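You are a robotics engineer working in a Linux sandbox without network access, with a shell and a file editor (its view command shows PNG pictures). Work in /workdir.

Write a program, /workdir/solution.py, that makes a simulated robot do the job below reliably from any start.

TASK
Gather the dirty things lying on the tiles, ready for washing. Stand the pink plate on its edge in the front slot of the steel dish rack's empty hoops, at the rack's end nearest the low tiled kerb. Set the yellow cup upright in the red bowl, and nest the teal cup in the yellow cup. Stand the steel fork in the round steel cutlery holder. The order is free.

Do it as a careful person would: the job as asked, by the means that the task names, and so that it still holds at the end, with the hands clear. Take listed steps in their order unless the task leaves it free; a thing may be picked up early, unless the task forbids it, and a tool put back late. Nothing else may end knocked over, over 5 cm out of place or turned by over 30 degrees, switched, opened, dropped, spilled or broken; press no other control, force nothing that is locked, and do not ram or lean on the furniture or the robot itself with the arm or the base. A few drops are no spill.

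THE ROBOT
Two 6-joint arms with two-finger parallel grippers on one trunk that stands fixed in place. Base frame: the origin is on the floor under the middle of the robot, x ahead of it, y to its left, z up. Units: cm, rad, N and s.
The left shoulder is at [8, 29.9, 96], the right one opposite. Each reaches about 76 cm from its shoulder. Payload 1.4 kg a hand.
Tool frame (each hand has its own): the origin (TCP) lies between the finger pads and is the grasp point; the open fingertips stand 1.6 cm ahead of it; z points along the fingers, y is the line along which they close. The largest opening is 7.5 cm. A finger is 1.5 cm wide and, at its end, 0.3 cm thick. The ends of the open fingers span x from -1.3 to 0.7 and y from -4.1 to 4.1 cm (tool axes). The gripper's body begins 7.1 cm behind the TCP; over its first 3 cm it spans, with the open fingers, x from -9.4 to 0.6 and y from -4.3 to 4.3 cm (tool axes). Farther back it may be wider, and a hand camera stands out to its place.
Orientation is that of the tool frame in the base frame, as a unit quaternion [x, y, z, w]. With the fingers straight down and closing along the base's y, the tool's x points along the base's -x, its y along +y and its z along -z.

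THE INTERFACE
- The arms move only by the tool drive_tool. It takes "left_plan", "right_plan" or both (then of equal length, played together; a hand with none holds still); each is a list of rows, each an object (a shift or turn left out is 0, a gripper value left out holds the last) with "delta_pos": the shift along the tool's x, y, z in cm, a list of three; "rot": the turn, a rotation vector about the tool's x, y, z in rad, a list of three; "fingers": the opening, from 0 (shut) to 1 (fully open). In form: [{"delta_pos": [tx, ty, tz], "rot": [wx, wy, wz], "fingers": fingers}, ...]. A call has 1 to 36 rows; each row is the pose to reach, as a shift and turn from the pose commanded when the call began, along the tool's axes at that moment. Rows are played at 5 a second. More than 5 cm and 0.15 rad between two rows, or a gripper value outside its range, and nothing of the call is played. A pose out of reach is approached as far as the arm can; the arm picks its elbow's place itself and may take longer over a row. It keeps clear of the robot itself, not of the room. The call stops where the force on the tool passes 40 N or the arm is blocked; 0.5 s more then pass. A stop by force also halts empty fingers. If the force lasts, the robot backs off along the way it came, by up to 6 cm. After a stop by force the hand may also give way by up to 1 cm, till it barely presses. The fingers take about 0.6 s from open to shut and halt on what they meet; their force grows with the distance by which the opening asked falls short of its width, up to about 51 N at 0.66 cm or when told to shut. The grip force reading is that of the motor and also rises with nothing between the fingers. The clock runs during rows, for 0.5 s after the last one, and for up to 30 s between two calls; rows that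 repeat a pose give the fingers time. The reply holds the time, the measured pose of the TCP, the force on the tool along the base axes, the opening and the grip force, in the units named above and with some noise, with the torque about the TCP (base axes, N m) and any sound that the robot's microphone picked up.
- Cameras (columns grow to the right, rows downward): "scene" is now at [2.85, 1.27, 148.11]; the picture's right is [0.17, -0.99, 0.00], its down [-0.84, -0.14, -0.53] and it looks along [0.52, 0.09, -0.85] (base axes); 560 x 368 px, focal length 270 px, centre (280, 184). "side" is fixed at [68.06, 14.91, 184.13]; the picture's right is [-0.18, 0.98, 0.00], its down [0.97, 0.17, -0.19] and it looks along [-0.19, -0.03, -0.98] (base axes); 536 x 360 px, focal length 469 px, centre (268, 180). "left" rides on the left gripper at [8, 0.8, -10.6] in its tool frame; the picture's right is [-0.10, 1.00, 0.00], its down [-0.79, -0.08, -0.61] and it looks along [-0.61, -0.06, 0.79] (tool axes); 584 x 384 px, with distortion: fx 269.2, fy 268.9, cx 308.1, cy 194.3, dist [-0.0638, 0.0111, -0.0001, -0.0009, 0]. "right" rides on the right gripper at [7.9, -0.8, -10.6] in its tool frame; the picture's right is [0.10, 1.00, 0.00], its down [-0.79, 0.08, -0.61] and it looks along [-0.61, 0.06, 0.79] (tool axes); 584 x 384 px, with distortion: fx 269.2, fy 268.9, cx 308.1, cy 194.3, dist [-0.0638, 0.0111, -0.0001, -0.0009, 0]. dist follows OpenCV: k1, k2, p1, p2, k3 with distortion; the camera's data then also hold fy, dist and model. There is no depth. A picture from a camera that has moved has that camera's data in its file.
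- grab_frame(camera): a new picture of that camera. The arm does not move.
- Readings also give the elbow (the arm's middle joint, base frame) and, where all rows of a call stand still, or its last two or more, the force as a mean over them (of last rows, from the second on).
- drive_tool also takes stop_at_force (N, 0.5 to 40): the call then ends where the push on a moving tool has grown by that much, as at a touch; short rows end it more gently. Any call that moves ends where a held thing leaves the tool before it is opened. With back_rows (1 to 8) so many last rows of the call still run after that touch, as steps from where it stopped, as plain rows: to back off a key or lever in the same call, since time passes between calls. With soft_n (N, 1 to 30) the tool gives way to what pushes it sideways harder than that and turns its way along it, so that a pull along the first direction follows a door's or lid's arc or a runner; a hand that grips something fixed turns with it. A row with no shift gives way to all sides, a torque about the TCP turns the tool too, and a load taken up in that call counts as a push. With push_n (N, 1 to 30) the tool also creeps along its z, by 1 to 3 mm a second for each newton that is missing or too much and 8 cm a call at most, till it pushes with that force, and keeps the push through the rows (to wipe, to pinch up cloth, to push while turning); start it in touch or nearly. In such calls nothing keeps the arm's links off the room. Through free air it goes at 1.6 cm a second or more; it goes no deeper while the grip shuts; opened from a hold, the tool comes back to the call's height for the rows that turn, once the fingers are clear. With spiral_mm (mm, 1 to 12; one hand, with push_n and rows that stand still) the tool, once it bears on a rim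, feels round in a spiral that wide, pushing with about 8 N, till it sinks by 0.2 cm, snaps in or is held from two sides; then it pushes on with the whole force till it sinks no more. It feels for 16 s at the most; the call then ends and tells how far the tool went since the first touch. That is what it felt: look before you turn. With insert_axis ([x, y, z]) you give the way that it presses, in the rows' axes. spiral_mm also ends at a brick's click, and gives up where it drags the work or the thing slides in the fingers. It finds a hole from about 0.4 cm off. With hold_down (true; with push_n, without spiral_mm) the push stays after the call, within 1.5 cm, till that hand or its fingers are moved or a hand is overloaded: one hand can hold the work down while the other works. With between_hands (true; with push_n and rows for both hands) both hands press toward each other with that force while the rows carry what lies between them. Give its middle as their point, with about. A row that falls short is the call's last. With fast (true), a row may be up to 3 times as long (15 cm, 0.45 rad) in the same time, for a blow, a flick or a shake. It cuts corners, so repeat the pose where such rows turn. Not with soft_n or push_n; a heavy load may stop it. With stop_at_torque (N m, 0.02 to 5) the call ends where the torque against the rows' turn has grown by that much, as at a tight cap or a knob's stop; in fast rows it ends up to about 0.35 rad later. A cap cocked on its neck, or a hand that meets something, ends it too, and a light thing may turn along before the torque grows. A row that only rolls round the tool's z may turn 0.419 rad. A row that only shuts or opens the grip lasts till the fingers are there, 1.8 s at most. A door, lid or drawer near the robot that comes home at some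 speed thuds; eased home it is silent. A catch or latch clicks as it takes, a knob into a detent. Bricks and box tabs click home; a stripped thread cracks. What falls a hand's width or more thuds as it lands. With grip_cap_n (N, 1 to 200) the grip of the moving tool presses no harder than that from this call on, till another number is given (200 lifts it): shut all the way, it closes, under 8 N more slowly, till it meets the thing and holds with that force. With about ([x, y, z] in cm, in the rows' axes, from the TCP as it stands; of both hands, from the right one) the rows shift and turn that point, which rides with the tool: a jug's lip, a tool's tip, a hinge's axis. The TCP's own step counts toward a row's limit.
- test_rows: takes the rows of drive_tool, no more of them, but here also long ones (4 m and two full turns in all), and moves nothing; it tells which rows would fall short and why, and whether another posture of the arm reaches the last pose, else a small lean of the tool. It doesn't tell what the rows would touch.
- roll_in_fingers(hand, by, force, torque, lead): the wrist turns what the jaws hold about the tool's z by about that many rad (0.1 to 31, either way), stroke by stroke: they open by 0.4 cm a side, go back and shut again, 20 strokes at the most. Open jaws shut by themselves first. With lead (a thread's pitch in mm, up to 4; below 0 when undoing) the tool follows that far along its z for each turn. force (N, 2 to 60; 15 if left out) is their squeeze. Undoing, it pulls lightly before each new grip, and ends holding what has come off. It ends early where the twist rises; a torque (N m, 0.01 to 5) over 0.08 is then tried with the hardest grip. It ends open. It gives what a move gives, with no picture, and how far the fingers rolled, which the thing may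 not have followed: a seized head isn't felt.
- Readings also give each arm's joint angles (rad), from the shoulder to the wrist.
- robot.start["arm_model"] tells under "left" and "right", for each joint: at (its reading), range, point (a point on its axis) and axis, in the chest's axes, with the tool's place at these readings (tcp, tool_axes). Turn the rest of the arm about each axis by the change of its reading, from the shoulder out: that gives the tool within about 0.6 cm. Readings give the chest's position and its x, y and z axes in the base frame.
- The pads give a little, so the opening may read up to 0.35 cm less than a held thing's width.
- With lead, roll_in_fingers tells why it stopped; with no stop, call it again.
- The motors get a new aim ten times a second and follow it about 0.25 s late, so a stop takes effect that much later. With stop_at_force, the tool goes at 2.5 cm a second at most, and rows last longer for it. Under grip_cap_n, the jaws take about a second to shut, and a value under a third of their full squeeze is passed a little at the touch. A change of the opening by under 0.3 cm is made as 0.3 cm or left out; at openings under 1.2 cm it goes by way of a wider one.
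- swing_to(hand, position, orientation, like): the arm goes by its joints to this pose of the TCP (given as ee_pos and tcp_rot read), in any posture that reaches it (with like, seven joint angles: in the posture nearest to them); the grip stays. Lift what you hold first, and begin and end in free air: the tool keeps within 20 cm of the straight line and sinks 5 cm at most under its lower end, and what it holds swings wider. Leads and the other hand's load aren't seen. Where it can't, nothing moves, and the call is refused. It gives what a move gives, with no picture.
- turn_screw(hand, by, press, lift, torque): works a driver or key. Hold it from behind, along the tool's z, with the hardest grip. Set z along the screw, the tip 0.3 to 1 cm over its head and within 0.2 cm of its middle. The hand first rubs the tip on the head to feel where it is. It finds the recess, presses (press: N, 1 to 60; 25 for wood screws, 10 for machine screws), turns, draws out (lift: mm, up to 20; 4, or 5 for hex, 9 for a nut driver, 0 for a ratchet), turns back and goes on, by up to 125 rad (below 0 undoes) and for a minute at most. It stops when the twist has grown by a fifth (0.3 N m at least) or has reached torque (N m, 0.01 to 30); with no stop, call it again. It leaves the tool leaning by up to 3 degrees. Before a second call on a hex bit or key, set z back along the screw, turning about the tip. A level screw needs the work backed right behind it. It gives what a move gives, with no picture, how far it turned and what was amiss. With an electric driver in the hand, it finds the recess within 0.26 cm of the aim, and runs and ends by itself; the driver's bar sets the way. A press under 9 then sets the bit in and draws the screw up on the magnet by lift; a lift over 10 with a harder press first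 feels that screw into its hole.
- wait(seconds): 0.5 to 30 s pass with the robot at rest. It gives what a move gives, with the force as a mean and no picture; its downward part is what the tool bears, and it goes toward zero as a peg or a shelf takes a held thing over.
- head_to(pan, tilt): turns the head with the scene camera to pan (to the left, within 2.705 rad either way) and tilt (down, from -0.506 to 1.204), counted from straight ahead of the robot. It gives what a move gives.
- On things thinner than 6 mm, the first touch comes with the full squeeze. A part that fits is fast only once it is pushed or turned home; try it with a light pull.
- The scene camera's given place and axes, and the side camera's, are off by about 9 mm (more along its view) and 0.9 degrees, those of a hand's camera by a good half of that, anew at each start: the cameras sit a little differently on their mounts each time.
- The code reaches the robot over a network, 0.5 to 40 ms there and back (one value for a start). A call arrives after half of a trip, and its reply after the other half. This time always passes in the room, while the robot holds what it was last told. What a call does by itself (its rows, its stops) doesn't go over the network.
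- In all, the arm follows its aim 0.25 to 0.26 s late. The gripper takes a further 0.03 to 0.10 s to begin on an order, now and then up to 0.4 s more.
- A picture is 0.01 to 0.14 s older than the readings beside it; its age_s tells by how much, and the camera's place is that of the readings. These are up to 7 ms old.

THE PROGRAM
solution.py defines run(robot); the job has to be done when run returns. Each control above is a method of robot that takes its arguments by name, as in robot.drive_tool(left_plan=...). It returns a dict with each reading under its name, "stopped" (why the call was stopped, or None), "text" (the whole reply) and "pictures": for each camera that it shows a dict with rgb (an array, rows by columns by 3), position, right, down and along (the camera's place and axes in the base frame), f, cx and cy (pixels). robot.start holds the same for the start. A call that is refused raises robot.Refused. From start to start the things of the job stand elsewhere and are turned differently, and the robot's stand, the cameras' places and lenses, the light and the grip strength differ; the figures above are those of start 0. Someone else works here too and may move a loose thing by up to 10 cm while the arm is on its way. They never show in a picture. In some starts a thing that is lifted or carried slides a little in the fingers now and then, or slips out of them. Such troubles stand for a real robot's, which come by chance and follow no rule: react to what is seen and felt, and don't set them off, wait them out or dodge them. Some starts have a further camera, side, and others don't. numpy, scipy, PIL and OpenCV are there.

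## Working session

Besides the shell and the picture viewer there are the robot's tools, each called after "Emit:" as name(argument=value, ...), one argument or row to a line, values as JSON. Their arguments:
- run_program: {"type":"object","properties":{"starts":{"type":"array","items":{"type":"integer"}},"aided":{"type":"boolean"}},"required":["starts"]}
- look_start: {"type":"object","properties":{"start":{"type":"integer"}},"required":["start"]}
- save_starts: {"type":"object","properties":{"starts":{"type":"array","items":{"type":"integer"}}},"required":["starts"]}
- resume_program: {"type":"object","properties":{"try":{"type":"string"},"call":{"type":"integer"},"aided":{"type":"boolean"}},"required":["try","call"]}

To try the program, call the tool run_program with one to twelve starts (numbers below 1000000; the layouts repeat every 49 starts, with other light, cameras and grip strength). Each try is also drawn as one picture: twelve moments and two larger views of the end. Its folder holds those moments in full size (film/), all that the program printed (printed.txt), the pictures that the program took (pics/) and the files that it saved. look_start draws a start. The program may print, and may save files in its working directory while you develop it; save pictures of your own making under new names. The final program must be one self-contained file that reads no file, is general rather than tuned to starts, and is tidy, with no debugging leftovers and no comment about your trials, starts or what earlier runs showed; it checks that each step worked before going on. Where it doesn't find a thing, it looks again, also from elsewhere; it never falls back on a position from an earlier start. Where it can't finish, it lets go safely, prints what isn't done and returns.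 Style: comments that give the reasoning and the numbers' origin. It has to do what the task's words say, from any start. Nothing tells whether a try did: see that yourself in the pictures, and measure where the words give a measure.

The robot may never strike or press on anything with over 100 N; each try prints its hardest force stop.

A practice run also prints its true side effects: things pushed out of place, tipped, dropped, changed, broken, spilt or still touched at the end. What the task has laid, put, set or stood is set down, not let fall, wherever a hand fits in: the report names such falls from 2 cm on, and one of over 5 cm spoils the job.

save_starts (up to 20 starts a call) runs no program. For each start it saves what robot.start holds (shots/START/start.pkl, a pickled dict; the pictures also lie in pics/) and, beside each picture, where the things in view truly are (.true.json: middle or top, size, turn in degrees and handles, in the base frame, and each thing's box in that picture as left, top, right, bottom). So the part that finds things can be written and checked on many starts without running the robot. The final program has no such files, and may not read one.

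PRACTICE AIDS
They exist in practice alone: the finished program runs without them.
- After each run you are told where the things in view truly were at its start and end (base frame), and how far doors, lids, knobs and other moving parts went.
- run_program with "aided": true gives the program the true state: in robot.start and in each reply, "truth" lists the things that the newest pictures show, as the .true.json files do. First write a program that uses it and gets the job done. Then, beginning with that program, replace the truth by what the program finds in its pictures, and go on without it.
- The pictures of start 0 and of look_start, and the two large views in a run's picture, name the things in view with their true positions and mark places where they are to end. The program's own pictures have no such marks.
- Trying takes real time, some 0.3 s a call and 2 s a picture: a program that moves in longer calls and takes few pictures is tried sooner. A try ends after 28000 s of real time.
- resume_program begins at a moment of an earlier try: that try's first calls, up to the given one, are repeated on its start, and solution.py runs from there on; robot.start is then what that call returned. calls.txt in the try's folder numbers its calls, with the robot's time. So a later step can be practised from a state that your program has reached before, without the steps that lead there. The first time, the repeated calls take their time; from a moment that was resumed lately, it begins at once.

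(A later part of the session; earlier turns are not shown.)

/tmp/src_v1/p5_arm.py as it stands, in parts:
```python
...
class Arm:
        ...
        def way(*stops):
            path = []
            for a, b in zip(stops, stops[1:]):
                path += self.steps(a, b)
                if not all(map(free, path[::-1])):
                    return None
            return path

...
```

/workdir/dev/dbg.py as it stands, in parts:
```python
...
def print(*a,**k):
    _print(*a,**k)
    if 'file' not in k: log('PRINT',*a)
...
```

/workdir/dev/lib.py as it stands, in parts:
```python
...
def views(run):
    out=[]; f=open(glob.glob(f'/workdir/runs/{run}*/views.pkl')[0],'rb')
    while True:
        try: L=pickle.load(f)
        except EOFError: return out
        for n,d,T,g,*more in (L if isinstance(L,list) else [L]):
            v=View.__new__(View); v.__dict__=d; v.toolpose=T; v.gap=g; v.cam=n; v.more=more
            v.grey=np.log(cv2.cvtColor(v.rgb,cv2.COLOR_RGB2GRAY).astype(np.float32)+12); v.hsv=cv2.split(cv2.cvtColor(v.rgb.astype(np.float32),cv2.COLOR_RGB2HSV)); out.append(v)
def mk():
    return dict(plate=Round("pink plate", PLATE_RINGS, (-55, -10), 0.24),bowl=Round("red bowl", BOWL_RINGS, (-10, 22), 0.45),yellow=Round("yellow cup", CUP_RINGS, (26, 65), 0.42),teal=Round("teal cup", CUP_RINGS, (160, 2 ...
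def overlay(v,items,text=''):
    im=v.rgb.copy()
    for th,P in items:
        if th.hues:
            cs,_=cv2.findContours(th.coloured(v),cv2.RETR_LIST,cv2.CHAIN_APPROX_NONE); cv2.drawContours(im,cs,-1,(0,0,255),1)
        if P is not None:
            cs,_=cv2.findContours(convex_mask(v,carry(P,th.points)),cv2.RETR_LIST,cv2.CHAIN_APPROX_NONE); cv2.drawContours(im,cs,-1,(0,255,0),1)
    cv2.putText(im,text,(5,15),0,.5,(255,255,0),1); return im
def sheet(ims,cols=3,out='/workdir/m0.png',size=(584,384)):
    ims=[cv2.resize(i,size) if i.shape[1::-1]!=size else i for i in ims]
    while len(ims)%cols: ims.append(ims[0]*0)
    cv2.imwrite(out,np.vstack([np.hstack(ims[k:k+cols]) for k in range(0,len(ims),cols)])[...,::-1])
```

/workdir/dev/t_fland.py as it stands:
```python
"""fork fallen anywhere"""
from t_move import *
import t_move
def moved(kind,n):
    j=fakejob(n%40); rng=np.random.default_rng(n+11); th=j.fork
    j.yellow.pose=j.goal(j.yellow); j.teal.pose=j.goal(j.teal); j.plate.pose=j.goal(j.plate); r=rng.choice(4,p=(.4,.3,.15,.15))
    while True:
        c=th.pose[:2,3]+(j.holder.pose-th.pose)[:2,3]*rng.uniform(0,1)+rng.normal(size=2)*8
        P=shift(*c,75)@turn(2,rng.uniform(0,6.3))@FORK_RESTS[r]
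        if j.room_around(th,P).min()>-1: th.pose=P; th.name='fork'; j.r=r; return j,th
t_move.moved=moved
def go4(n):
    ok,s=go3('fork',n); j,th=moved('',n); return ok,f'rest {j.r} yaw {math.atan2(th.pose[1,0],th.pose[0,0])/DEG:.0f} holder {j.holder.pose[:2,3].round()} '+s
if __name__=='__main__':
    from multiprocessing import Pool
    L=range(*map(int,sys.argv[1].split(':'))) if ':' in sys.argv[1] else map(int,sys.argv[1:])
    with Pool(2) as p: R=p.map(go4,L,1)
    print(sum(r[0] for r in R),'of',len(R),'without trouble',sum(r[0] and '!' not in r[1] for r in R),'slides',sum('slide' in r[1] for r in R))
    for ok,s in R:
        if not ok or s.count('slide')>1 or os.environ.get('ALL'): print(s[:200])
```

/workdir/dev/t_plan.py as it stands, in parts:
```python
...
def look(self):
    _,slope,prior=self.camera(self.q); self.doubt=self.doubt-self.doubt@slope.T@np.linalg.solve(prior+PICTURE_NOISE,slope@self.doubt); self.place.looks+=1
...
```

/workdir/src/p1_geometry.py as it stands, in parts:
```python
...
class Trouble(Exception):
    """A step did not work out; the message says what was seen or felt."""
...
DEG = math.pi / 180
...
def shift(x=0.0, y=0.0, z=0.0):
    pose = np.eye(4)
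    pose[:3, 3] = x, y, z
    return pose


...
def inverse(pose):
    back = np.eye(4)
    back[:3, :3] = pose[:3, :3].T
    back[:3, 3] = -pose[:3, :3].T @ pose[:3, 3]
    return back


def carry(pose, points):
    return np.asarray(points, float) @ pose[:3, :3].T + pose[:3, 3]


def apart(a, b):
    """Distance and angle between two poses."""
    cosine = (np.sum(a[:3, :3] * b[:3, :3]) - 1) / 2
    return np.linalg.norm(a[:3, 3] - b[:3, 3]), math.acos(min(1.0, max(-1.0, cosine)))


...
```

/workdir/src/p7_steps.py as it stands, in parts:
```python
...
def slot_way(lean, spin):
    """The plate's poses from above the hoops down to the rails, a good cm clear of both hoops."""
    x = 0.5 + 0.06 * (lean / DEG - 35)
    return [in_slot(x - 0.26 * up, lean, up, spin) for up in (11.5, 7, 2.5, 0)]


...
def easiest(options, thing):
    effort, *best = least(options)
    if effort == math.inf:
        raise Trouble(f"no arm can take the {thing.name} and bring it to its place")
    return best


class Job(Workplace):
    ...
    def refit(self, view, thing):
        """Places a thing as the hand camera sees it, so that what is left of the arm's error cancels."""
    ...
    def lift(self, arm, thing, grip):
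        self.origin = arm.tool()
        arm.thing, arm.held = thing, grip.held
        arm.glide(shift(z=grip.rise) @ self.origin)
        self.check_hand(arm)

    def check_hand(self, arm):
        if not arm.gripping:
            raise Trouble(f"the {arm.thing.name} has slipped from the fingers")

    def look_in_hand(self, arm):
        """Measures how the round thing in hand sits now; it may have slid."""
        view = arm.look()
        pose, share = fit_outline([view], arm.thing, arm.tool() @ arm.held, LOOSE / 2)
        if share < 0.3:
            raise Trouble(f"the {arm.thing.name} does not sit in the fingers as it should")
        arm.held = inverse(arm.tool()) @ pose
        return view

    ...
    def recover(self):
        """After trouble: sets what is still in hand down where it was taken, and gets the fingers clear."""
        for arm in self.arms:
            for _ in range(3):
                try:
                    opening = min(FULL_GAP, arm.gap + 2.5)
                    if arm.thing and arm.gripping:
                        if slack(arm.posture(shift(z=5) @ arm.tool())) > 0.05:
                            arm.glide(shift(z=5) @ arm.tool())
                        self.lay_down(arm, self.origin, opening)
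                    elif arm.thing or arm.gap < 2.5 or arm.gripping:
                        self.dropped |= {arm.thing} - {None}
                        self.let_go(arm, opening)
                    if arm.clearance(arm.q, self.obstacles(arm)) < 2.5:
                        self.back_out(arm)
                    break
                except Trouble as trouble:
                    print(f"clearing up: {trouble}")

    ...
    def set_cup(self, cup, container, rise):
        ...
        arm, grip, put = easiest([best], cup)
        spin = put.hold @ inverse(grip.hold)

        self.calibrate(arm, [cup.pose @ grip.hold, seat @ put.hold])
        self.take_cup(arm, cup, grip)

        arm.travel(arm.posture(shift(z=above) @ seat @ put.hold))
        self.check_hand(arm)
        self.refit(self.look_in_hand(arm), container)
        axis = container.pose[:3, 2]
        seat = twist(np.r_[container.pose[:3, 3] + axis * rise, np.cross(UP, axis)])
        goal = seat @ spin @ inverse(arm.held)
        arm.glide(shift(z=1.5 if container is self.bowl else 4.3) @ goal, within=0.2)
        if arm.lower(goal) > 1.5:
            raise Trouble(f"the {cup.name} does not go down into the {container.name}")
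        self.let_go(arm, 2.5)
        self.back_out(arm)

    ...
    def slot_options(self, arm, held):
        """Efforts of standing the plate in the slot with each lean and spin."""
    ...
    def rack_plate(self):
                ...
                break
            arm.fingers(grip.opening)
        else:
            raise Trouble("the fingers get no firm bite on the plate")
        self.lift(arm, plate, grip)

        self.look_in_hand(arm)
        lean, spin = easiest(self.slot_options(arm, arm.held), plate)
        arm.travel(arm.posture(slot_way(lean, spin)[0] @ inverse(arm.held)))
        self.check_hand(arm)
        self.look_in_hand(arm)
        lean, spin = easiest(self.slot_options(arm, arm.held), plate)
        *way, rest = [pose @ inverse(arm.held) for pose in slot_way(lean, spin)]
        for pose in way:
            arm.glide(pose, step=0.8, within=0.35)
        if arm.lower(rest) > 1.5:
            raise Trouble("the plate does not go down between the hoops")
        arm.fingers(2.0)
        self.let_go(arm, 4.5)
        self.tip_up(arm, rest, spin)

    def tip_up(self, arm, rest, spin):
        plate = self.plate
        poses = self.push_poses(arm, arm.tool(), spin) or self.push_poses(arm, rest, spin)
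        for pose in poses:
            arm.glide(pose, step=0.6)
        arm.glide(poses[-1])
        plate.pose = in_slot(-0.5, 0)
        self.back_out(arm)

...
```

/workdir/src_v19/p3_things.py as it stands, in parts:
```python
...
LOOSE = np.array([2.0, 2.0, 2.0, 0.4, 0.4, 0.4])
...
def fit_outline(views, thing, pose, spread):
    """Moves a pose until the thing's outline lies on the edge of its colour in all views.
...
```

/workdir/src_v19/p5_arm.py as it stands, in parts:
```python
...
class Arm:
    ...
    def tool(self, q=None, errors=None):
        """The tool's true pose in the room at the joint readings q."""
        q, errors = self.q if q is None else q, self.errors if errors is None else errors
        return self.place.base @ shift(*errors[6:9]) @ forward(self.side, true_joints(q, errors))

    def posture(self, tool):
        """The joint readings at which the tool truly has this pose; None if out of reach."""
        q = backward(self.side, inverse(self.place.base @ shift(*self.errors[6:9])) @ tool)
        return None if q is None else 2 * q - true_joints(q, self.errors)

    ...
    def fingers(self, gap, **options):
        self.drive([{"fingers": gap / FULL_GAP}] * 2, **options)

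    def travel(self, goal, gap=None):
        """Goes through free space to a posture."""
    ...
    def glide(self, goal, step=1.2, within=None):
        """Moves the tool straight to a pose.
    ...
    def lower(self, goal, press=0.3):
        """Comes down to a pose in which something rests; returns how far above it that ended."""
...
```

```bash
cd /workdir; sed -n 182,235p runs/020_start88/log.txt | cut -c1-200; grep -h "fingers 0 ->" -B1 runs/0*/log.txt | grep -A0 "fingers 0" | awk '{print $5,$6}' | awk '$2>40' | sort | uniq -c | awk '{printf "%s ",$2}'; echo; for f in runs/01[5-9]*/log.txt runs/020*/log.txt; do awk '/>lift .* pink plate/{c=1} />let_go/{if(c)print ""; c=0} c&&/gap/{for(i=1;i<NF;i++) if($i=="gap") printf "%s ",$(i+1)}' $f; done
```

```text
   t=172.4 left 6 rows at [-11.71   1.36 111.75] err [0.36 0.22 0.04] 1.0 deg F [-1.   0.4 -0.3] gap 0.24 53.1 slack 0.21  
   t=173.2 left 1 rows at [-12.13   1.11 111.68] err [-0.06 -0.03 -0.04] 0.4 deg F [-3.   2.5 -2.4] gap 0.24 53.2 slack 0.20  
   t=174.9 left 6 rows at [-10.81   0.86 106.21] err [ 0.09 -0.28 -1.  ] 1.5 deg F [-1.   0.1 -0.4] gap 0.24 53.0 slack 0.21  
   t=175.8 left 2 rows at [-10.79   0.95 106.54] err [ 0.11 -0.19 -0.67] 0.2 deg F [11.5 -6.6  3.4] gap 0.24 53.4 slack 0.21  
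   t=176.6 left 1 rows at [-10.91   1.25 106.75] err [-0.01  0.11 -0.47] 0.5 deg F [ 4.8 -4.3 -0.1] gap 0.24 53.4 slack 0.21  
   t=177.3 left 1 rows at [-10.86   1.23 107.35] err [0.04 0.09 0.14] 0.1 deg F [-1.4  0.4 -2.9] gap 0.24 52.7 slack 0.21  
   t=179.0 left 6 rows at [-10.27   1.03 104.56] err [-0.54 -0.11  1.85] 0.7 deg F [ 0.5 -0.6  1.2] gap 0.24 52.6 slack 0.21  
   t=180.2 left 3 rows at [ -9.89   0.86 103.68] err [-0.16 -0.28  0.97] 0.9 deg F [-5.4  2.2  4.2] gap 0.24 52.8 slack 0.22  
   t=181.1 left 2 rows at [ -9.87   0.93 103.66] err [-0.14 -0.21  0.94] 0.8 deg F [-5.7  2.3  5.6] gap 0.24 53.2 slack 0.22  
   t=182.0 left 2 rows at [ -9.85   0.95 103.57] err [-0.12 -0.18  0.85] 0.8 deg F [-5.2  0.2  6.9] gap 0.24 53.0 slack 0.22  
   t=183.6 left 5 rows at [ -9.58   1.05 103.17] err [-0.5  -0.09  3.26] 1.5 deg F [-14.2   4.2  14.4] gap 0.24 52.7 slack 0.23  
!rack_plate: the plate does not go down between the hoops
PRINT pink plate: the plate does not go down between the hoops
>recover
   t=185.1 left 5 rows at [ -9.18   1.   104.11] err [ 0.4  -0.05 -4.07] 2.4 deg F [-6.  -0.4  4.2] gap 0.24 52.8 slack 0.23  
   t=193.9 left 33 rows at [-37.97  -6.96  81.47] err [-0.01  0.02 -0.46] 0.9 deg F [ 1.6 -4.9 -1.2] gap 0.22 53.6 slack 0.46  
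   t=195.4 left 5 rows at [-37.76  -6.86  79.87] err [0.21 0.12 2.24] 4.2 deg F [-0.9  3.7  3.9] gap 0.24 53.6 slack 0.40  
>let_go left 
   t=196.6 fingers 2.74 -> 2.74 0.0 [-38.21  -6.94  78.04] F [-0.8  4.5  1.8]  
>back_out left
   t=198.1 left 5 rows at [-42.71  -9.48  80.71] err [ 0.18  0.09 -0.02] 0.7 deg F [-0.5  5.2  0.9] gap 2.74 0.0 slack 0.46  
>back_out left
   t=199.6 left 5 rows at [-46.22 -11.56  82.93] err [ 1.14  0.54 -0.51] 0.5 deg F [0.6 6.4 1.3] gap 2.74 0.0 slack 0.28  ["left hand out of reach, approached as far as the arm can: row 5 (row 5: the 
   t=200.3 left 2 rows at [-46.22 -11.56  82.93] err [ 1.14  0.54 -0.51] 0.5 deg F [0.5 6.9 1.3] gap 2.74 0.0 slack 0.28  ["left hand out of reach, approached as far as the arm can: row 1 (row 1: the 
   t=201.1 left 2 rows at [-46.22 -11.56  82.93] err [ 1.14  0.54 -0.51] 0.5 deg F [-0.3  5.7  1.8] gap 2.74 0.0 slack 0.28  ["left hand out of reach, approached as far as the arm can: row 1 (row 1: t
   t=201.8 left 2 rows at [-46.22 -11.56  82.93] err [ 1.14  0.54 -0.51] 0.5 deg F [0.2 5.  1.5] gap 2.74 0.1 slack 0.28  ["left hand out of reach, approached as far as the arm can: row 1 (row 1: the 
>let_go right 
   t=203.0 fingers 2.5 -> 2.5 0.1 [-48.68 -49.54 102.43] F [ 2.1 -1.5  1. ]  
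>survey
   t=210.3 left 34 rows at [-69.3   42.24 102.13] err [-0.33  0.09 -0.03] 1.0 deg F [4.  3.7 2.5] gap 2.74 0.0 slack 0.09  
      TRUE pink plate [-29.96   1.62  76.7 ] tilt 0 yaw -77 [75.0, 78.5] 
  overview 24
>look_at  
   t=217.3 left 28 rows at [-33.53   7.47  98.33] err [ 0.    0.32 -0.11] 0.2 deg F [-1.9  0.8 -0.2] gap 2.74 0.0 slack 0.42  
  look 25 left sd 0.11
   t=225.7 left 28 rows at [-68.99  42.18 102.11] err [-0.    0.07 -0.06] 0.2 deg F [1.4 1.6 1.3] gap 2.74 0.1 slack 0.09  
     red bowl ([-49.5, 11.4, 75.5], 0, 0) 
     teal cup ([-48.8, 12.6, 80.5], -2, 0) PLACED
     yellow cup ([-49.5, 11.4, 76.0], 0, 0) PLACED
     pink plate ([-29.2, -0.4, 75.0], 1, 0) 
     cutlery holder ([-30.4, -29.0, 75.0], 0, 0) 
     fork ([-53.5, -24.5, 75.0], 86, 0) 
>stand_fork
>move_fork   
   t=230.0 right 13 rows at [-43.42 -16.05  88.02] err [-0.03 -0.16  0.55] 0.4 deg F [ 2.1 -0.6  2. ] gap 2.5 0.1 slack 0.63  
  look 26 right sd 0.16
>reach_for right fork 
   t=232.2 right 8 rows at [-52.53 -17.37  83.4 ] err [ 0.22  0.03 -0.25] 0.8 deg F [-0.7 -1.6  0.8] gap 6.0 0.0 slack 0.35  
  look 27 right sd 0.16
>refit  fork
     -> [-53.1  -22.62  75.  ] 88
   t=233.7 right 4 rows at [-52.98 -15.54  79.31] err [-0.23 -0.06  0.06] 0.5 deg F [ 0.9 -0.8  3. ] gap 6.0 0.2 slack 0.33  
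   t=235.4 right 5 rows at [-52.88 -15.37  76.81] err [-0.13  0.11  0.76] 1.0 deg F [-4.5 -6.5 17. ] gap 5.97 0.0 slack 0.33  
   t=239.2 fingers 0 -> 0.95 24.3 [-52.8  -15.03  76.76] F [ 0.6 -2.1 10.3]  
0.0 0.0 0.0 0.0 0.0 0.19 0.28 0.31 0.32 0.41 0.42 0.43 0.44 0.51 0.53 0.54 0.54 0.54 0.55 0.55 0.56 0.56 0.57 0.58 0.59 0.59 0.59 0.6 0.6 0.61 0.61 0.62 0.62 0.62 0.62 0.63 0.63 0.63 0.64 0.64 0.64 0.65 0.65 0.65 0.65 0.67 0.68 0.68 0.68 0.7 0.7 0.7 0.71 0.71 0.71 0.72 0.72 0.72 0.73 0.73 0.73 0.74 0.74 0.75 0.75 0.76 0.78 0.78 0.78 0.78 0.8 0.84 0.84 0.92 0.92 0.92 0.92 0.92 0.92 0.93 0.93 0.93 0.93 0.94 0.94 0.94 0.94 0.94 0.94 0.94 0.95 0.95 0.96 0.96 0.96 0.96 0.96 1.56 1.57 1.66 1.66 1.96 2.0 
0.54 0.44 0.44 0.44 0.44 0.44 0.44 0.44 0.42 0.42 0.42 
0.7 0.7 0.7 0.7 0.7 0.7 0.7 0.7 
0.59 0.59 0.59 0.59 0.59 0.59 0.59 0.59 0.59 0.59 
0.51 0.51 0.51 0.51 0.51 0.51 0.51 0.51 0.51 0.51 0.51 
0.62 0.62 0.62 0.62 0.62 0.62 0.62 0.62 0.59 
0.56 0.56 0.56 0.56 0.56 0.56 0.56 0.56 0.56 
0.65 0.65 0.65 0.65 0.65 0.65 0.65 0.65 0.65 0.65 0.65 
0.38 0.35 0.35 0.35 0.35 0.35 0.31 0.31 
0.62 0.57 0.57 0.57 0.57 0.57 0.57 0.57 0.57 0.57 0.57 
0.64 0.64 0.64 0.64 0.64 0.64 0.64 0.64 
0.56 0.56 0.56 0.56 0.56 0.56 0.56 0.56 0.56 
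0.75 0.75 0.75 0.75 0.75 0.75 0.66 0.66 0.66 0.66 0.66 0.66 0.66 0.66 
0.65 0.65 0.65 0.65 0.65 0.65 0.65 0.65 
0.59 0.59 0.59 0.59 0.59 0.59 0.59 0.59 0.59 0.59 
0.54 0.54 0.54 0.54 0.54 0.54 0.54 0.54 0.54 0.54 0.54 0.54 0.54 0.54 
0.59 0.24 0.24 0.24 0.24 0.24 0.24 0.24 0.24 0.24 0.24 0.24 0.24 0.24 0.22 0.24 
0.63 0.61 0.61 0.61 0.61 0.61 0.61 0.61 
```

```bash
cd /workdir/dev; cat t_v.py lib.py | head -80
```

```text
from lib import *
def allthings():
    T=mk(); T['holder']=Round("cutlery holder",HOLDER_RINGS); T['fork']=Thing('fork',FORK_POINTS); T['fork'].hues=None
    return {t.name:t for t in T.values()}
def show(run,ks,cols=3,marks=True):
    V=views(run); TH=allthings(); ims=[]
    for k in ks:
        v=V[k]; im=v.rgb.copy()
        if marks:
            P=dict(v.more[0])
            for n,h,T in v.more[1]:
                if n: P[n]=T@h
            for n,p in P.items():
                if p is not None:
                    cs,_=cv2.findContours(convex_mask(v,carry(p,TH[n].points)),cv2.RETR_LIST,cv2.CHAIN_APPROX_NONE); cv2.drawContours(im,cs,-1,(0,255,0),1)
        cv2.putText(im,f'{k} {v.cam}',(5,15),0,.5,(255,255,0),1); ims.append(im)
    sheet(ims,cols)
if __name__=='__main__': show(sys.argv[1],[int(a) for a in sys.argv[2:]],3 if len(sys.argv)>6 else 2)
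import sys,pickle,glob,json,time,os
sys.path.insert(0,'/workdir/dev')
for f in sorted(glob.glob('/workdir/src/p[0-9]*.py')): exec(compile(open(f).read(),f,'exec'))
np.set_printoptions(precision=2,suppress=True,linewidth=170)
def load(i):
    s=pickle.load(open(f'/workdir/shots/{i}/start.pkl','rb'))
    T={}
    for f in glob.glob(f'/workdir/shots/{i}/pics/*.true.json'):
        for t in json.load(open(f))['things']: T[t['name']]=t
    return s,T
def trueroom(T):
    t=T['left front plate slot']; return inverse(shift(t['top'][0],t['top'][1])@turn(2,math.radians(t['yaw']+90)))
_C=None
def regview(i,cam='scene'):
    global _C
    if _C is None: _C=pickle.load(open('/workdir/dev/cams.pkl','rb'))
    s,T=load(i); c=_C[(i,cam)]; G=shift(*c.t); G[:3,:3]=c.R
    return View(s['pictures'][cam]).at(G)
def views(run):
    out=[]; f=open(glob.glob(f'/workdir/runs/{run}*/views.pkl')[0],'rb')
    while True:
        try: L=pickle.load(f)
        except EOFError: return out
        for n,d,T,g,*more in (L if isinstance(L,list) else [L]):
            v=View.__new__(View); v.__dict__=d; v.toolpose=T; v.gap=g; v.cam=n; v.more=more
            v.grey=np.log(cv2.cvtColor(v.rgb,cv2.COLOR_RGB2GRAY).astype(np.float32)+12); v.hsv=cv2.split(cv2.cvtColor(v.rgb.astype(np.float32),cv2.COLOR_RGB2HSV)); out.append(v)
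def mk():
    return dict(plate=Round("pink plate", PLATE_RINGS, (-55, -10), 0.24),bowl=Round("red bowl", BOWL_RINGS, (-10, 22), 0.45),yellow=Round("yellow cup", CUP_RINGS, (26, 65), 0.42),teal=Round("teal cup", CUP_RINGS, (160, 205), 0.28))
def overlay(v,items,text=''):
    im=v.rgb.copy()
    for th,P in items:
        if th.hues:
            cs,_=cv2.findContours(th.coloured(v),cv2.RETR_LIST,cv2.CHAIN_APPROX_NONE); cv2.drawContours(im,cs,-1,(0,0,255),1)
        if P is not None:
            cs,_=cv2.findContours(convex_mask(v,carry(P,th.points)),cv2.RETR_LIST,cv2.CHAIN_APPROX_NONE); cv2.drawContours(im,cs,-1,(0,255,0),1)
    cv2.putText(im,text,(5,15),0,.5,(255,255,0),1); return im
def sheet(ims,cols=3,out='/workdir/m0.png',size=(584,384)):
    ims=[cv2.resize(i,size) if i.shape[1::-1]!=size else i for i in ims]
    while len(ims)%cols: ims.append(ims[0]*0)
    cv2.imwrite(out,np.vstack([np.hstack(ims[k:k+cols]) for k in range(0,len(ims),cols)])[...,::-1])
```

```bash
cd /workdir/dev; cat > t_ih.py <<'E'
from lib import *
V=views('020_start88'); pl=mk()['plate']; ims=[]
for k in (22,23):
    v=V[k]; n,h,T=[x for x in v.more[1] if x[0]][0]; P=T@h
    ims.append(overlay(v,[(pl,P)],f'{k} prior'))
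    for it in range(4):
        P,sh=fit_outline([v],pl,P,LOOSE/2); print(k,it,carry(P,pl.middle),math.acos(P[2,2])/DEG,sh)
        if it in (0,3): ims.append(overlay(v,[(pl,P)],f'{k} it{it}'))
sheet(ims,3)
E
OMP_NUM_THREADS=1 python3 t_ih.py
```

```text
22 0 [-31.92  -1.65  80.29] 2.9271854311909737 0.3944444444444445
22 1 [-32.4   -1.34  80.49] 2.0828106480037283 0.4111111111111111
22 2 [-32.77  -1.11  80.58] 2.047820296384491 0.4222222222222222
22 3 [-33.14  -0.89  80.66] 2.087885461918373 0.4222222222222222
23 0 [ -4.18  -0.83 108.04] 141.80766623956896 0.4222222222222222
23 1 [ -3.71  -0.76 107.88] 141.11505998643028 0.43333333333333335
23 2 [ -3.23  -0.63 107.72] 140.39740288569925 0.4777777777777778
23 3 [ -2.86  -0.51 107.6 ] 139.8993049079051 0.4888888888888889
```

View /workdir/m0.png

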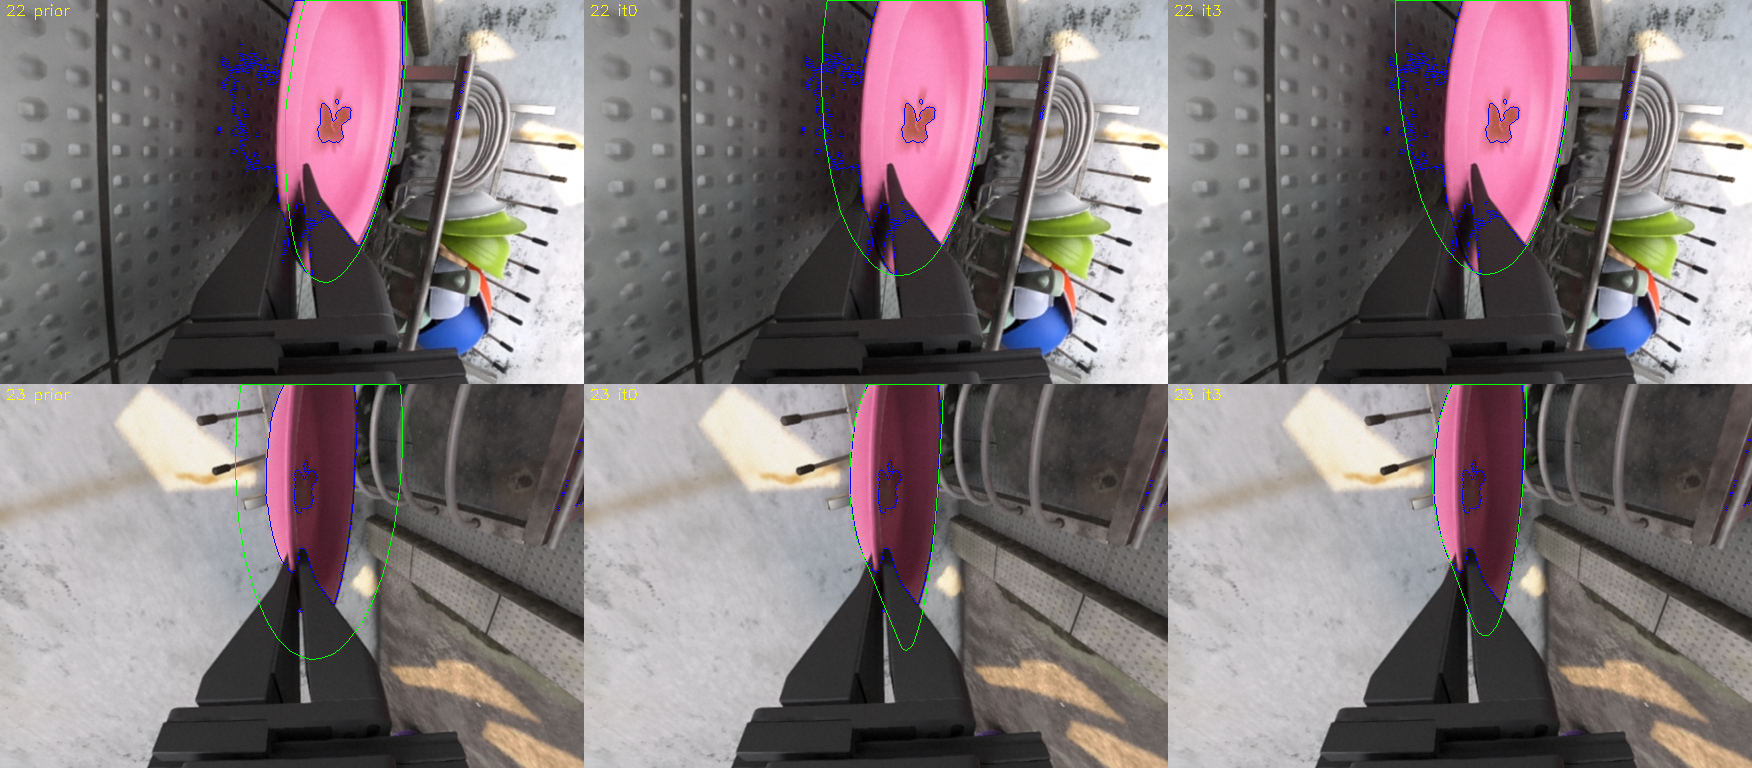

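```bash
cd /workdir/dev; cat > t_ih.py <<'E'
from lib import *
import re
pl=mk()['plate']
for d in sorted(glob.glob('/workdir/runs/01[4-9]*')+glob.glob('/workdir/runs/020*')):
    run=os.path.basename(d)
    try: V=views(run+'/..//'+run)
    except Exception as e: continue
    ks=[k for k,v in enumerate(V) if v.more and v.cam!='scene' and any(x[0]=='pink plate' for x in v.more[1])]
    for a,b in zip(ks[::2],ks[1::2]):
        h0=[x for x in V[a].more[1] if x[0]][0][1]
        v=V[b]; n,h,T=[x for x in v.more[1] if x[0]][0]; P=T@h0; s=f'{run} {b} gap {V[a].gap} {v.gap} first {carry(inverse(h0)@h,pl.middle)-pl.middle}'
        for it in range(4):
            P,sh=fit_outline([v],pl,P,LOOSE/2); D=inverse(T@h0)@P
            if it in (0,3): s+=f' | {carry(D,pl.middle)-pl.middle} {math.acos(D[2,2])/DEG:.0f}d {sh:.2f}'
        print(s)
E
OMP_NUM_THREADS=1 timeout 500 python3 t_ih.py
```

```text
014_start16 15 gap 0.59 0.59 first [ 0.02  0.01 -0.08] | [-0.28 -0.22 -0.3 ] 2d 0.57 | [-0.45 -0.39 -0.38] 2d 0.57
014_start63 15 gap 0.72 0.72 first [-0.27 -0.11 -0.  ] | [-0.27 -0.25 -0.07] 5d 0.52 | [-0.24 -0.3  -0.05] 5d 0.52
014_start66 13 gap 0.64 0.64 first [-0.22  0.06 -0.48] | [-0.26  0.1  -0.68] 2d 0.61 | [-0.44 -0.01 -0.76] 1d 0.64
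014_start69 19 gap 0.55 0.55 first [-0.22  0.21 -0.34] | [ 0.23  0.03 -0.41] 3d 0.52 | [-0.38 -0.14 -0.64] 3d 0.57
014_start71 16 gap 0.65 0.65 first [0.07 0.15 0.2 ] | [-0.09 -0.06  0.01] 3d 0.59 | [-0.08 -0.06  0.02] 3d 0.57
014_start80 15 gap 0.55 0.55 first [-0.02  0.11 -0.44] | [-0.26  0.11 -0.46] 2d 0.58 | [-0.35  0.19 -0.5 ] 2d 0.58
014_start9 16 gap 0.78 0.78 first [-0.24  0.49  0.11] | [-0.19  0.42  0.15] 3d 0.61 | [-0.22  0.47  0.14] 4d 0.61
017_start14 13 gap 0.54 0.44 first [-0.23  0.29 -0.7 ] | [-0.31 -0.22 -1.22] 6d 0.53 | [-0.61 -0.04 -1.39] 5d 0.53
017_start20 19 gap 0.7 0.7 first [-0.01  0.25 -0.02] | [-0.22  0.23 -0.15] 2d 0.58 | [-0.23  0.22 -0.16] 2d 0.60
017_start34 23 gap 0.59 0.59 first [-0.46  0.09 -0.49] | [-0.13  0.11 -0.69] 2d 0.53 | [-0.44  0.29 -0.83] 2d 0.54
017_start36 22 gap 0.51 0.51 first [ 0.93  0.28 -1.24] | [-0.06  0.06 -0.92] 5d 0.44 | [-0.78 -0.2  -1.28] 4d 0.48
017_start39 18 gap 0.62 0.62 first [ 0.32 -0.69 -0.87] | [-0.44  0.12 -0.56] 2d 0.61 | [-0.56  0.22 -0.63] 1d 0.61
017_start7 18 gap 0.56 0.56 first [ 0.72 -0.04 -0.24] | [-0.24  0.32 -0.55] 2d 0.56 | [-0.33  0.27 -0.59] 2d 0.58
019_start115 13 gap 0.65 0.65 first [-0.31 -0.18 -0.24] | [-0.15  0.02 -0.32] 0d 0.59 | [-0.38 -0.19 -0.42] 0d 0.60
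019_start129 15 gap 0.38 0.35 first [ 0.12 -0.2  -1.36] | [ 0.37 -0.1  -1.63] 10d 0.50 | [-0.03  0.07 -1.82] 10d 0.52
019_start61 22 gap 0.62 0.57 first [1.09 0.29 0.36] | [-0.28  0.2  -0.46] 0d 0.58 | [-0.37  0.11 -0.5 ] 0d 0.60
019_start8 17 gap 0.64 0.64 first [-0.12 -0.09 -0.32] | [-0.28 -0.18 -0.41] 3d 0.54 | [-0.35 -0.26 -0.44] 3d 0.54
019_start83 32 gap 0.56 0.56 first [-0.38 -0.07 -1.04] | [-0.21 -0.18 -0.91] 3d 0.52 | [-0.39 -0.08 -1.  ] 3d 0.53
019_start88 23 gap 0.75 0.75 first [ 0.39  0.09 -0.07] | [-0.27  0.24 -0.01] 2d 0.50 | [-0.39  0.42 -0.08] 2d 0.51
020_start115 13 gap 0.65 0.65 first [-0.32 -0.22 -0.28] | [-0.2   0.04 -0.47] 1d 0.60 | [-0.29 -0.06 -0.51] 0d 0.61
020_start34 28 gap 0.59 0.59 first [-0.34  0.15 -0.77] | [-0.2  -0.02 -0.61] 2d 0.54 | [-0.5   0.19 -0.75] 2d 0.54
020_start83 32 gap 0.54 0.54 first [-0.26  0.13 -0.9 ] | [-0.15 -0.14 -0.9 ] 4d 0.51 | [-0.52  0.11 -1.07] 3d 0.52
020_start88 23 gap 0.59 0.24 first [ 0.56 -1.14 -0.5 ] | [ 0.18 -1.24 -2.02] 14d 0.43 | [-0.81 -0.99 -2.66] 12d 0.49
020_start88 37 gap 0.63 0.61 first [ 0.69 -1.01 -0.4 ] | [-0.17  0.1  -0.33] 4d 0.59 | [-0.22  0.14 -0.36] 4d 0.61
```

```bash
cd /workdir/dev; cat > t_ih2.py <<'E'
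from lib import *
M=mk()
for d in sorted(glob.glob('/workdir/runs/01[7-9]*')+glob.glob('/workdir/runs/020*')):
    run=os.path.basename(d)
    try: V=views(run+'/..//'+run)
    except Exception as e: continue
    for b,v in enumerate(V):
        if not(v.more and v.cam!='scene' and any('cup' in (x[0] or '') for x in v.more[1])): continue
        n,h0,T=[x for x in v.more[1] if x[0]][0]; P=T@h0; pl=M[n.split()[0]]; s=f'{run} {b} {n[:4]} gap {v.gap}'
        for it in range(4):
            P,sh=fit_outline([v],pl,P,LOOSE/2); D=inverse(T@h0)@P
            if it in (0,3): s+=f' | {D[:3,3]} {math.acos(D[2,2])/DEG:.0f}d {sh:.2f}'
        print(s)
E
OMP_NUM_THREADS=1 timeout 500 python3 t_ih2.py
```

```text
017_start14 4 yell gap 0.44 | [-0.2   0.23 -0.07] 3d 0.89 | [-0.2   0.23 -0.07] 3d 0.89
017_start14 7 teal gap 0.42 | [-0.7  -0.72 -0.35] 6d 0.88 | [-0.71 -0.75 -0.37] 6d 0.88
017_start20 7 yell gap 0.54 | [ 0.36  0.63 -0.02] 5d 0.93 | [ 0.37  0.63 -0.02] 5d 0.92
017_start20 10 teal gap 0.42 | [-0.02 -0.63 -0.29] 5d 0.77 | [-0.02 -0.69 -0.3 ] 5d 0.79
017_start34 10 yell gap 0.45 | [-0.22  0.21 -0.06] 1d 0.87 | [-0.23  0.2  -0.06] 2d 0.87
017_start34 15 teal gap 0.45 | [ 0.39 -0.45 -0.04] 3d 0.83 | [ 0.4  -0.46 -0.04] 3d 0.83
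017_start36 13 yell gap 0.46 | [ 0.31  0.49 -0.56] 4d 0.89 | [ 0.37  0.5  -0.58] 5d 0.86
017_start36 16 teal gap 0.39 | [ 1.14 -0.24 -0.82] 7d 0.77 | [ 1.21 -0.26 -0.85] 8d 0.77
017_start39 7 yell gap 0.43 | [-0.5   0.15 -0.31] 3d 0.87 | [-0.5   0.15 -0.32] 3d 0.88
017_start39 12 teal gap 0.43 | [-0.24 -0.3  -0.34] 2d 0.79 | [-0.25 -0.34 -0.35] 3d 0.83
017_start7 6 yell gap 0.42 | [-0.05  0.37 -0.49] 1d 0.90 | [-0.04  0.37 -0.5 ] 1d 0.89
017_start7 9 teal gap 0.48 | [ 0.83 -0.35  0.11] 5d 0.69 | [ 0.86 -0.38  0.1 ] 5d 0.70
018_start1 22 yell gap 0.42 | [ 0.49  0.86 -0.21] 8d 0.85 | [ 0.52  0.88 -0.22] 9d 0.86
018_start1 34 teal gap 0.41 | [-0.49  0.2  -0.88] 4d 0.89 | [-0.5   0.2  -0.88] 4d 0.89
018_start2 13 yell gap 0.4 | [-0.39  0.13 -0.16] 2d 0.84 | [-0.4   0.13 -0.16] 2d 0.84
018_start2 22 teal gap 0.38 | [ 0.17  0.17 -0.46] 1d 0.88 | [ 0.18  0.18 -0.47] 1d 0.88
018_start5 11 yell gap 0.44 | [-0.23  0.35  0.29] 2d 0.87 | [-0.23  0.37  0.3 ] 2d 0.87
018_start5 17 teal gap 0.37 | [ 0.97 -0.79 -0.22] 7d 0.68 | [ 1.03 -0.81 -0.27] 8d 0.68
018_start6 18 yell gap 0.44 | [-0.24 -0.37 -0.28] 1d 0.87 | [-0.24 -0.38 -0.28] 1d 0.87
018_start6 24 teal gap 0.44 | [0.74 0.08 0.11] 4d 0.80 | [0.8  0.09 0.1 ] 4d 0.81
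018_start7 17 teal gap 0.41 | [ 0.37  0.27 -0.07] 3d 0.81 | [ 0.4   0.27 -0.08] 3d 0.83
019_start115 4 yell gap 0.42 | [-0.03  0.56 -0.23] 4d 0.87 | [-0.04  0.57 -0.23] 4d 0.87
019_start115 7 teal gap 0.45 | [ 0.84 -0.55 -0.29] 6d 0.74 | [ 0.92 -0.58 -0.3 ] 7d 0.77
019_start129 7 yell gap 0.48 | [0.03 0.06 0.47] 2d 0.86 | [0.02 0.05 0.48] 2d 0.86
019_start129 10 teal gap 0.43 | [-0.07 -0.49  0.04] 2d 0.87 | [-0.07 -0.5   0.04] 2d 0.87
019_start61 7 yell gap 0.43 | [ 0.03  0.22 -0.07] 1d 0.89 | [ 0.03  0.22 -0.06] 1d 0.89
019_start61 14 teal gap 0.41 | [-0.81 -0.89 -0.45] 8d 0.80 | [-0.82 -0.95 -0.49] 9d 0.81
019_start8 5 yell gap 0.46 | [0.28 0.27 0.58] 2d 0.83 | [0.28 0.28 0.58] 2d 0.82
019_start8 8 teal gap 0.46 | [-0.26 -0.59 -0.13] 3d 0.79 | [-0.26 -0.59 -0.13] 3d 0.79
019_start83 13 yell gap 0.44 | [0.07 0.02 0.33] 1d 0.86 | [0.07 0.01 0.33] 1d 0.86
019_start83 22 teal gap 0.48 | [ 0.04 -0.64  0.46] 3d 0.83 | [ 0.03 -0.65  0.45] 3d 0.84
019_start88 16 yell gap 0.48 | [0.31 0.07 0.31] 4d 0.84 | [0.32 0.12 0.34] 4d 0.80
019_start88 19 teal gap 0.44 | [ 0.73 -0.   -0.05] 3d 0.76 | [ 0.78 -0.01 -0.07] 3d 0.77
020_start115 4 yell gap 0.45 | [0.07 0.49 0.29] 3d 0.86 | [0.06 0.52 0.31] 4d 0.83
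020_start115 7 teal gap 0.47 | [-0.55 -0.89  0.07] 7d 0.78 | [-0.55 -0.92  0.05] 7d 0.80
020_start34 9 yell gap 0.44 | [-0.2   0.17  0.22] 1d 0.87 | [-0.2   0.17  0.22] 1d 0.87
020_start34 19 teal gap 0.41 | [ 0.28 -0.07  0.24] 2d 0.83 | [ 0.27 -0.06  0.24] 1d 0.82
020_start83 13 yell gap 0.44 | [-0.11  0.13 -0.02] 1d 0.90 | [-0.11  0.13 -0.02] 1d 0.90
020_start83 22 teal gap 0.48 | [ 0.27 -0.55  0.34] 3d 0.84 | [ 0.28 -0.56  0.35] 3d 0.87
020_start88 6 yell gap 0.44 | [-0.04  0.11  0.42] 1d 0.87 | [-0.05  0.11  0.42] 1d 0.88
020_start88 11 teal gap 0.48 | [ 0.66 -0.15 -0.03] 2d 0.81 | [ 0.69 -0.16 -0.04] 2d 0.79
```

```bash
cd /workdir/dev; cat ed.py; python3 - <<'E'
from ed import *
f='/workdir/src/p7_steps.py'
s=open(f).read()
a=s.index("        self.look_in_hand(arm)\n        lean, spin = easiest(self.slot_options(arm, arm.held), plate)\n        arm.travel(")
b=s.index("        arm.fingers(2.0)\n")
s=s[:a].rstrip('\n')+'''
        arm.travel(arm.posture(slot_way(lean, spin)[0] @ inverse(arm.held)))
        rest, spin = self.thread_plate(arm)
'''+s[b:]
s=s.replace('''    def tip_up(self, arm, rest, spin):''','''    def thread_plate(self, arm):
        """Lowers the plate between the hoops; if it slides in the fingers or catches, it starts afresh."""
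        for _ in range(3):
            self.look_in_hand(arm)
            lean, spin = easiest(self.slot_options(arm, arm.held), self.plate)
            *way, rest = [pose @ inverse(arm.held) for pose in slot_way(lean, spin)]
            bite = arm.gap
            for pose in way:
                arm.glide(pose, step=0.8, within=0.35)
                if abs(arm.gap - bite) > 0.07 or apart(arm.tool(), pose)[0] > 0.7:
                    break
            else:
                if arm.lower(rest) < 1.5:
                    return rest, spin
            self.check_hand(arm)
            arm.glide(way[0], step=0.8, within=0.7)
        raise Trouble("the plate does not go down between the hoops")

    def tip_up(self, arm, rest, spin):''')
s=s.replace('''        view = arm.look()
        pose, share = fit_outline([view], arm.thing, arm.tool() @ arm.held, LOOSE / 2)
''','''        self.check_hand(arm)
        view = arm.look()
        pose = arm.tool() @ arm.held
        for _ in range(4):                     # each fit stays near its start, so a long slide takes several
            pose, share = fit_outline([view], arm.thing, pose, LOOSE / 2)
''')
s=s.replace('''        self.check_hand(arm)
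        self.refit(self.look_in_hand(arm), container)''','''        self.refit(self.look_in_hand(arm), container)''')
s=s.replace("                            arm.glide(shift(z=5) @ arm.tool())\n","                            arm.glide(shift(z=5) @ arm.tool(), within=1.5)\n")
open(f,'w').write(s)
E
sed -n '/def rack_plate/,/def holder_options/p' ../src/p7_steps.py; cat t_plan.py
```

```text
def sub(f,a,b,n=1):
    f='/workdir/src/'+f; s=open(f).read(); assert s.count(a)>=1,(f,a); open(f,'w').write(s.replace(a,b,n))
def span(f,a,b,new):
    f='/workdir/src/'+f; s=open(f).read(); i=s.index(a); j=len(s) if b is None else s.index(b,i+1); open(f,'w').write(s[:i]+new+s[j:])
    def rack_plate(self):
        """The rack is too far for a hand from above, so the plate goes in leaning and is then tipped up."""
        plate, slots = self.plate, []
        for arm, roll in itertools.product(self.arms, (math.pi / 2, -math.pi / 2)):
            effort, *how = least(self.slot_options(arm, plate_grip(0, roll).held))
            if effort < math.inf:
                slots.append((effort, arm, roll, *how))
        best = least(self.plate_options(plate.pose, slots))
        if best[0] > 4.5 and self.draw_plate(slots, best[0] - 1.5):
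            return
        arm, grip, lean, spin = easiest([best], plate)

        self.calibrate(arm, [plate.pose @ grip.hold, slot_way(lean, spin)[-1] @ inverse(grip.held)])
        self.reach_for(arm, plate, grip)
        for deeper in (0, 0.5, 1.0):
            arm.glide(plate.pose @ grip.hold @ shift(z=deeper), step=0.8)
            if self.close(arm, grip):
                break
            arm.fingers(grip.opening)
        else:
            raise Trouble("the fingers get no firm bite on the plate")
        self.lift(arm, plate, grip)
        arm.travel(arm.posture(slot_way(lean, spin)[0] @ inverse(arm.held)))
        rest, spin = self.thread_plate(arm)
        arm.fingers(2.0)
        self.let_go(arm, 4.5)
        self.tip_up(arm, rest, spin)

    def thread_plate(self, arm):
        """Lowers the plate between the hoops; if it slides in the fingers or catches, it starts afresh."""
        for _ in range(3):
            self.look_in_hand(arm)
            lean, spin = easiest(self.slot_options(arm, arm.held), self.plate)
            *way, rest = [pose @ inverse(arm.held) for pose in slot_way(lean, spin)]
            bite = arm.gap
            for pose in way:
                arm.glide(pose, step=0.8, within=0.35)
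                if abs(arm.gap - bite) > 0.07 or apart(arm.tool(), pose)[0] > 0.7:
                    break
            else:
                if arm.lower(rest) < 1.5:
                    return rest, spin
            self.check_hand(arm)
            arm.glide(way[0], step=0.8, within=0.7)
        raise Trouble("the plate does not go down between the hoops")

    def tip_up(self, arm, rest, spin):
        plate = self.plate
        poses = self.push_poses(arm, arm.tool(), spin) or self.push_poses(arm, rest, spin)
        for pose in poses:
            arm.glide(pose, step=0.6)
        arm.glide(poses[-1])
        plate.pose = in_slot(-0.5, 0)
        self.back_out(arm)

    def holder_options(self, arm, held, end):
from fake import *
import lib
def look(self):
    _,slope,prior=self.camera(self.q); self.doubt=self.doubt-self.doubt@slope.T@np.linalg.solve(prior+PICTURE_NOISE,slope@self.doubt); self.place.looks+=1
Job.check_fork=lambda s:(s.look_at(s.holder.pose[:2,3]),s.placed.add(s.fork)); Arm.look=look; Job.refit=lambda s,v,t:None; Job.look_in_hand=lambda s,a:None; Job.overview=lambda s:None; Job.see=lambda s,v,t:None; Job.close=lambda s,a,g:(a.fingers(g.widths[0]),True)[1]
_e=easiest; OUT=[]
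def e(o,t):
    o=list(o); r=_e(o,t); fn=sys._getframe(1).f_code.co_name
    if isinstance(r[0],Arm): OUT.append(f'{t.name[:4] if fn=="set_cup" else fn} {r[0].name[0]} {min(x[0] for x in o):.1f}'+(f' l{r[2]/DEG:.0f} s{r[3]/DEG:.0f}' if fn=='rack_plate' else '')+(f' x{carry(r[1].hold,(0,0,1.5))[0]:.0f} f{np.sign(r[1].hold[0,0]):+.0f} t{math.asin(r[1].hold[0,2])/DEG:.0f} s{math.asin(r[1].hold[1,0])/DEG:.0f}' if t.name=='fork' and fn!='slide' else ''))
    return r
lib.easiest=e
def go(i,seed=0):
    j=fakejob(i); OUT.clear(); j.looks=0; t0=time.time()
    if seed:
        rng=np.random.default_rng(seed*100+i); th=j.things[rng.integers(6)]
        for _ in range(200):
            a=rng.uniform(0,6.3); P=shift(*rng.uniform(5,10)*np.array([math.cos(a),math.sin(a)]))@th.pose; pts=carry(P,th.points)
            if -56<P[0,3] and pts[:,0].max()<-13 and pts[:,1].max()<23 and np.linalg.norm(pts[:,:2]-(-36,-63),axis=1).min()>16 and all(np.linalg.norm(pts[:,:2]-o.pose[:2,3],axis=1).min()>getattr(o,'radius',1)+1 and np.linalg.norm(P[:2,3]-o.pose[:2,3])>6 for o in j.things if o is not th): OUT.append(f'[{th.name} {P[:2,3].round()}]'); th.pose=P; break
    if os.environ.get('FORK'):
        j.yellow.pose=j.goal(j.yellow); j.teal.pose=j.goal(j.teal); j.plate.pose=j.goal(j.plate)
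    for st,th in ((j.set_yellow,j.yellow),(j.nest_teal,j.teal),(j.rack_plate,j.plate),(j.stand_fork,j.fork))[3*bool(os.environ.get('FORK')):]:
      for rep in range(4):
        try:
            j.searching=True
            for a in j.arms: j.park(a)
            j.searching=False; j.fork_may_stand=False
            st()
            if th in j.placed or th is not j.fork and j.in_place(th,th.pose): j.placed.add(th); break
        except Trouble as t:
            import traceback
            OUT.append(f'!!{th.name}: {str(t)[:40]} @'+'/'.join(f'{f.name}:{f.lineno}' for f in traceback.extract_tb(t.__traceback__)[1:-1]))
            try: j.recover()
            except Trouble as t: OUT.append(f'!!!{t}')
            break
    try:
        j.searching=True
        for a in j.arms: j.park(a)
    except Trouble as t: OUT.append(f'!!!{t}')
    return f'{i} '+' | '.join(OUT)+f' rows {j.robot.rows} looks {j.looks} {time.time()-t0:.0f}s'
if __name__=='__main__':
    from multiprocessing import Pool
    seed=int(sys.argv[1]); L=[int(a) for a in sys.argv[2:]] or range(40)
    with Pool(2) as p:
        for r in p.starmap(go,[(i,seed) for i in L]): print(r)
```

```bash
cd /workdir/dev; python3 - <<'E'
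s=open('t_fland.py').read()
a=s.index("    with Pool(2)")
s=s[:a]+'''    R=[]
    with Pool(2) as p:
        for r in p.imap_unordered(go4,L,1):
            R.append(r)
            if not r[0] or r[1].count('slide')>1 or os.environ.get('ALL'): print(r[0],r[1][:260],flush=True)
    print(sum(r[0] for r in R),'of',len(R),'without trouble',sum(r[0] and '!' not in r[1] for r in R),'slides',sum('slide' in r[1] for r in R))
'''
open('t_fland.py','w').write(s)
E
ALL=1 OMP_NUM_THREADS=1 timeout 240 python3 t_fland.py 0:30
```

```text
False rest 0 yaw -110 holder [-31. -28.] 0 [[-52. -61.]] !fork:no arm can take the fo 5s
```

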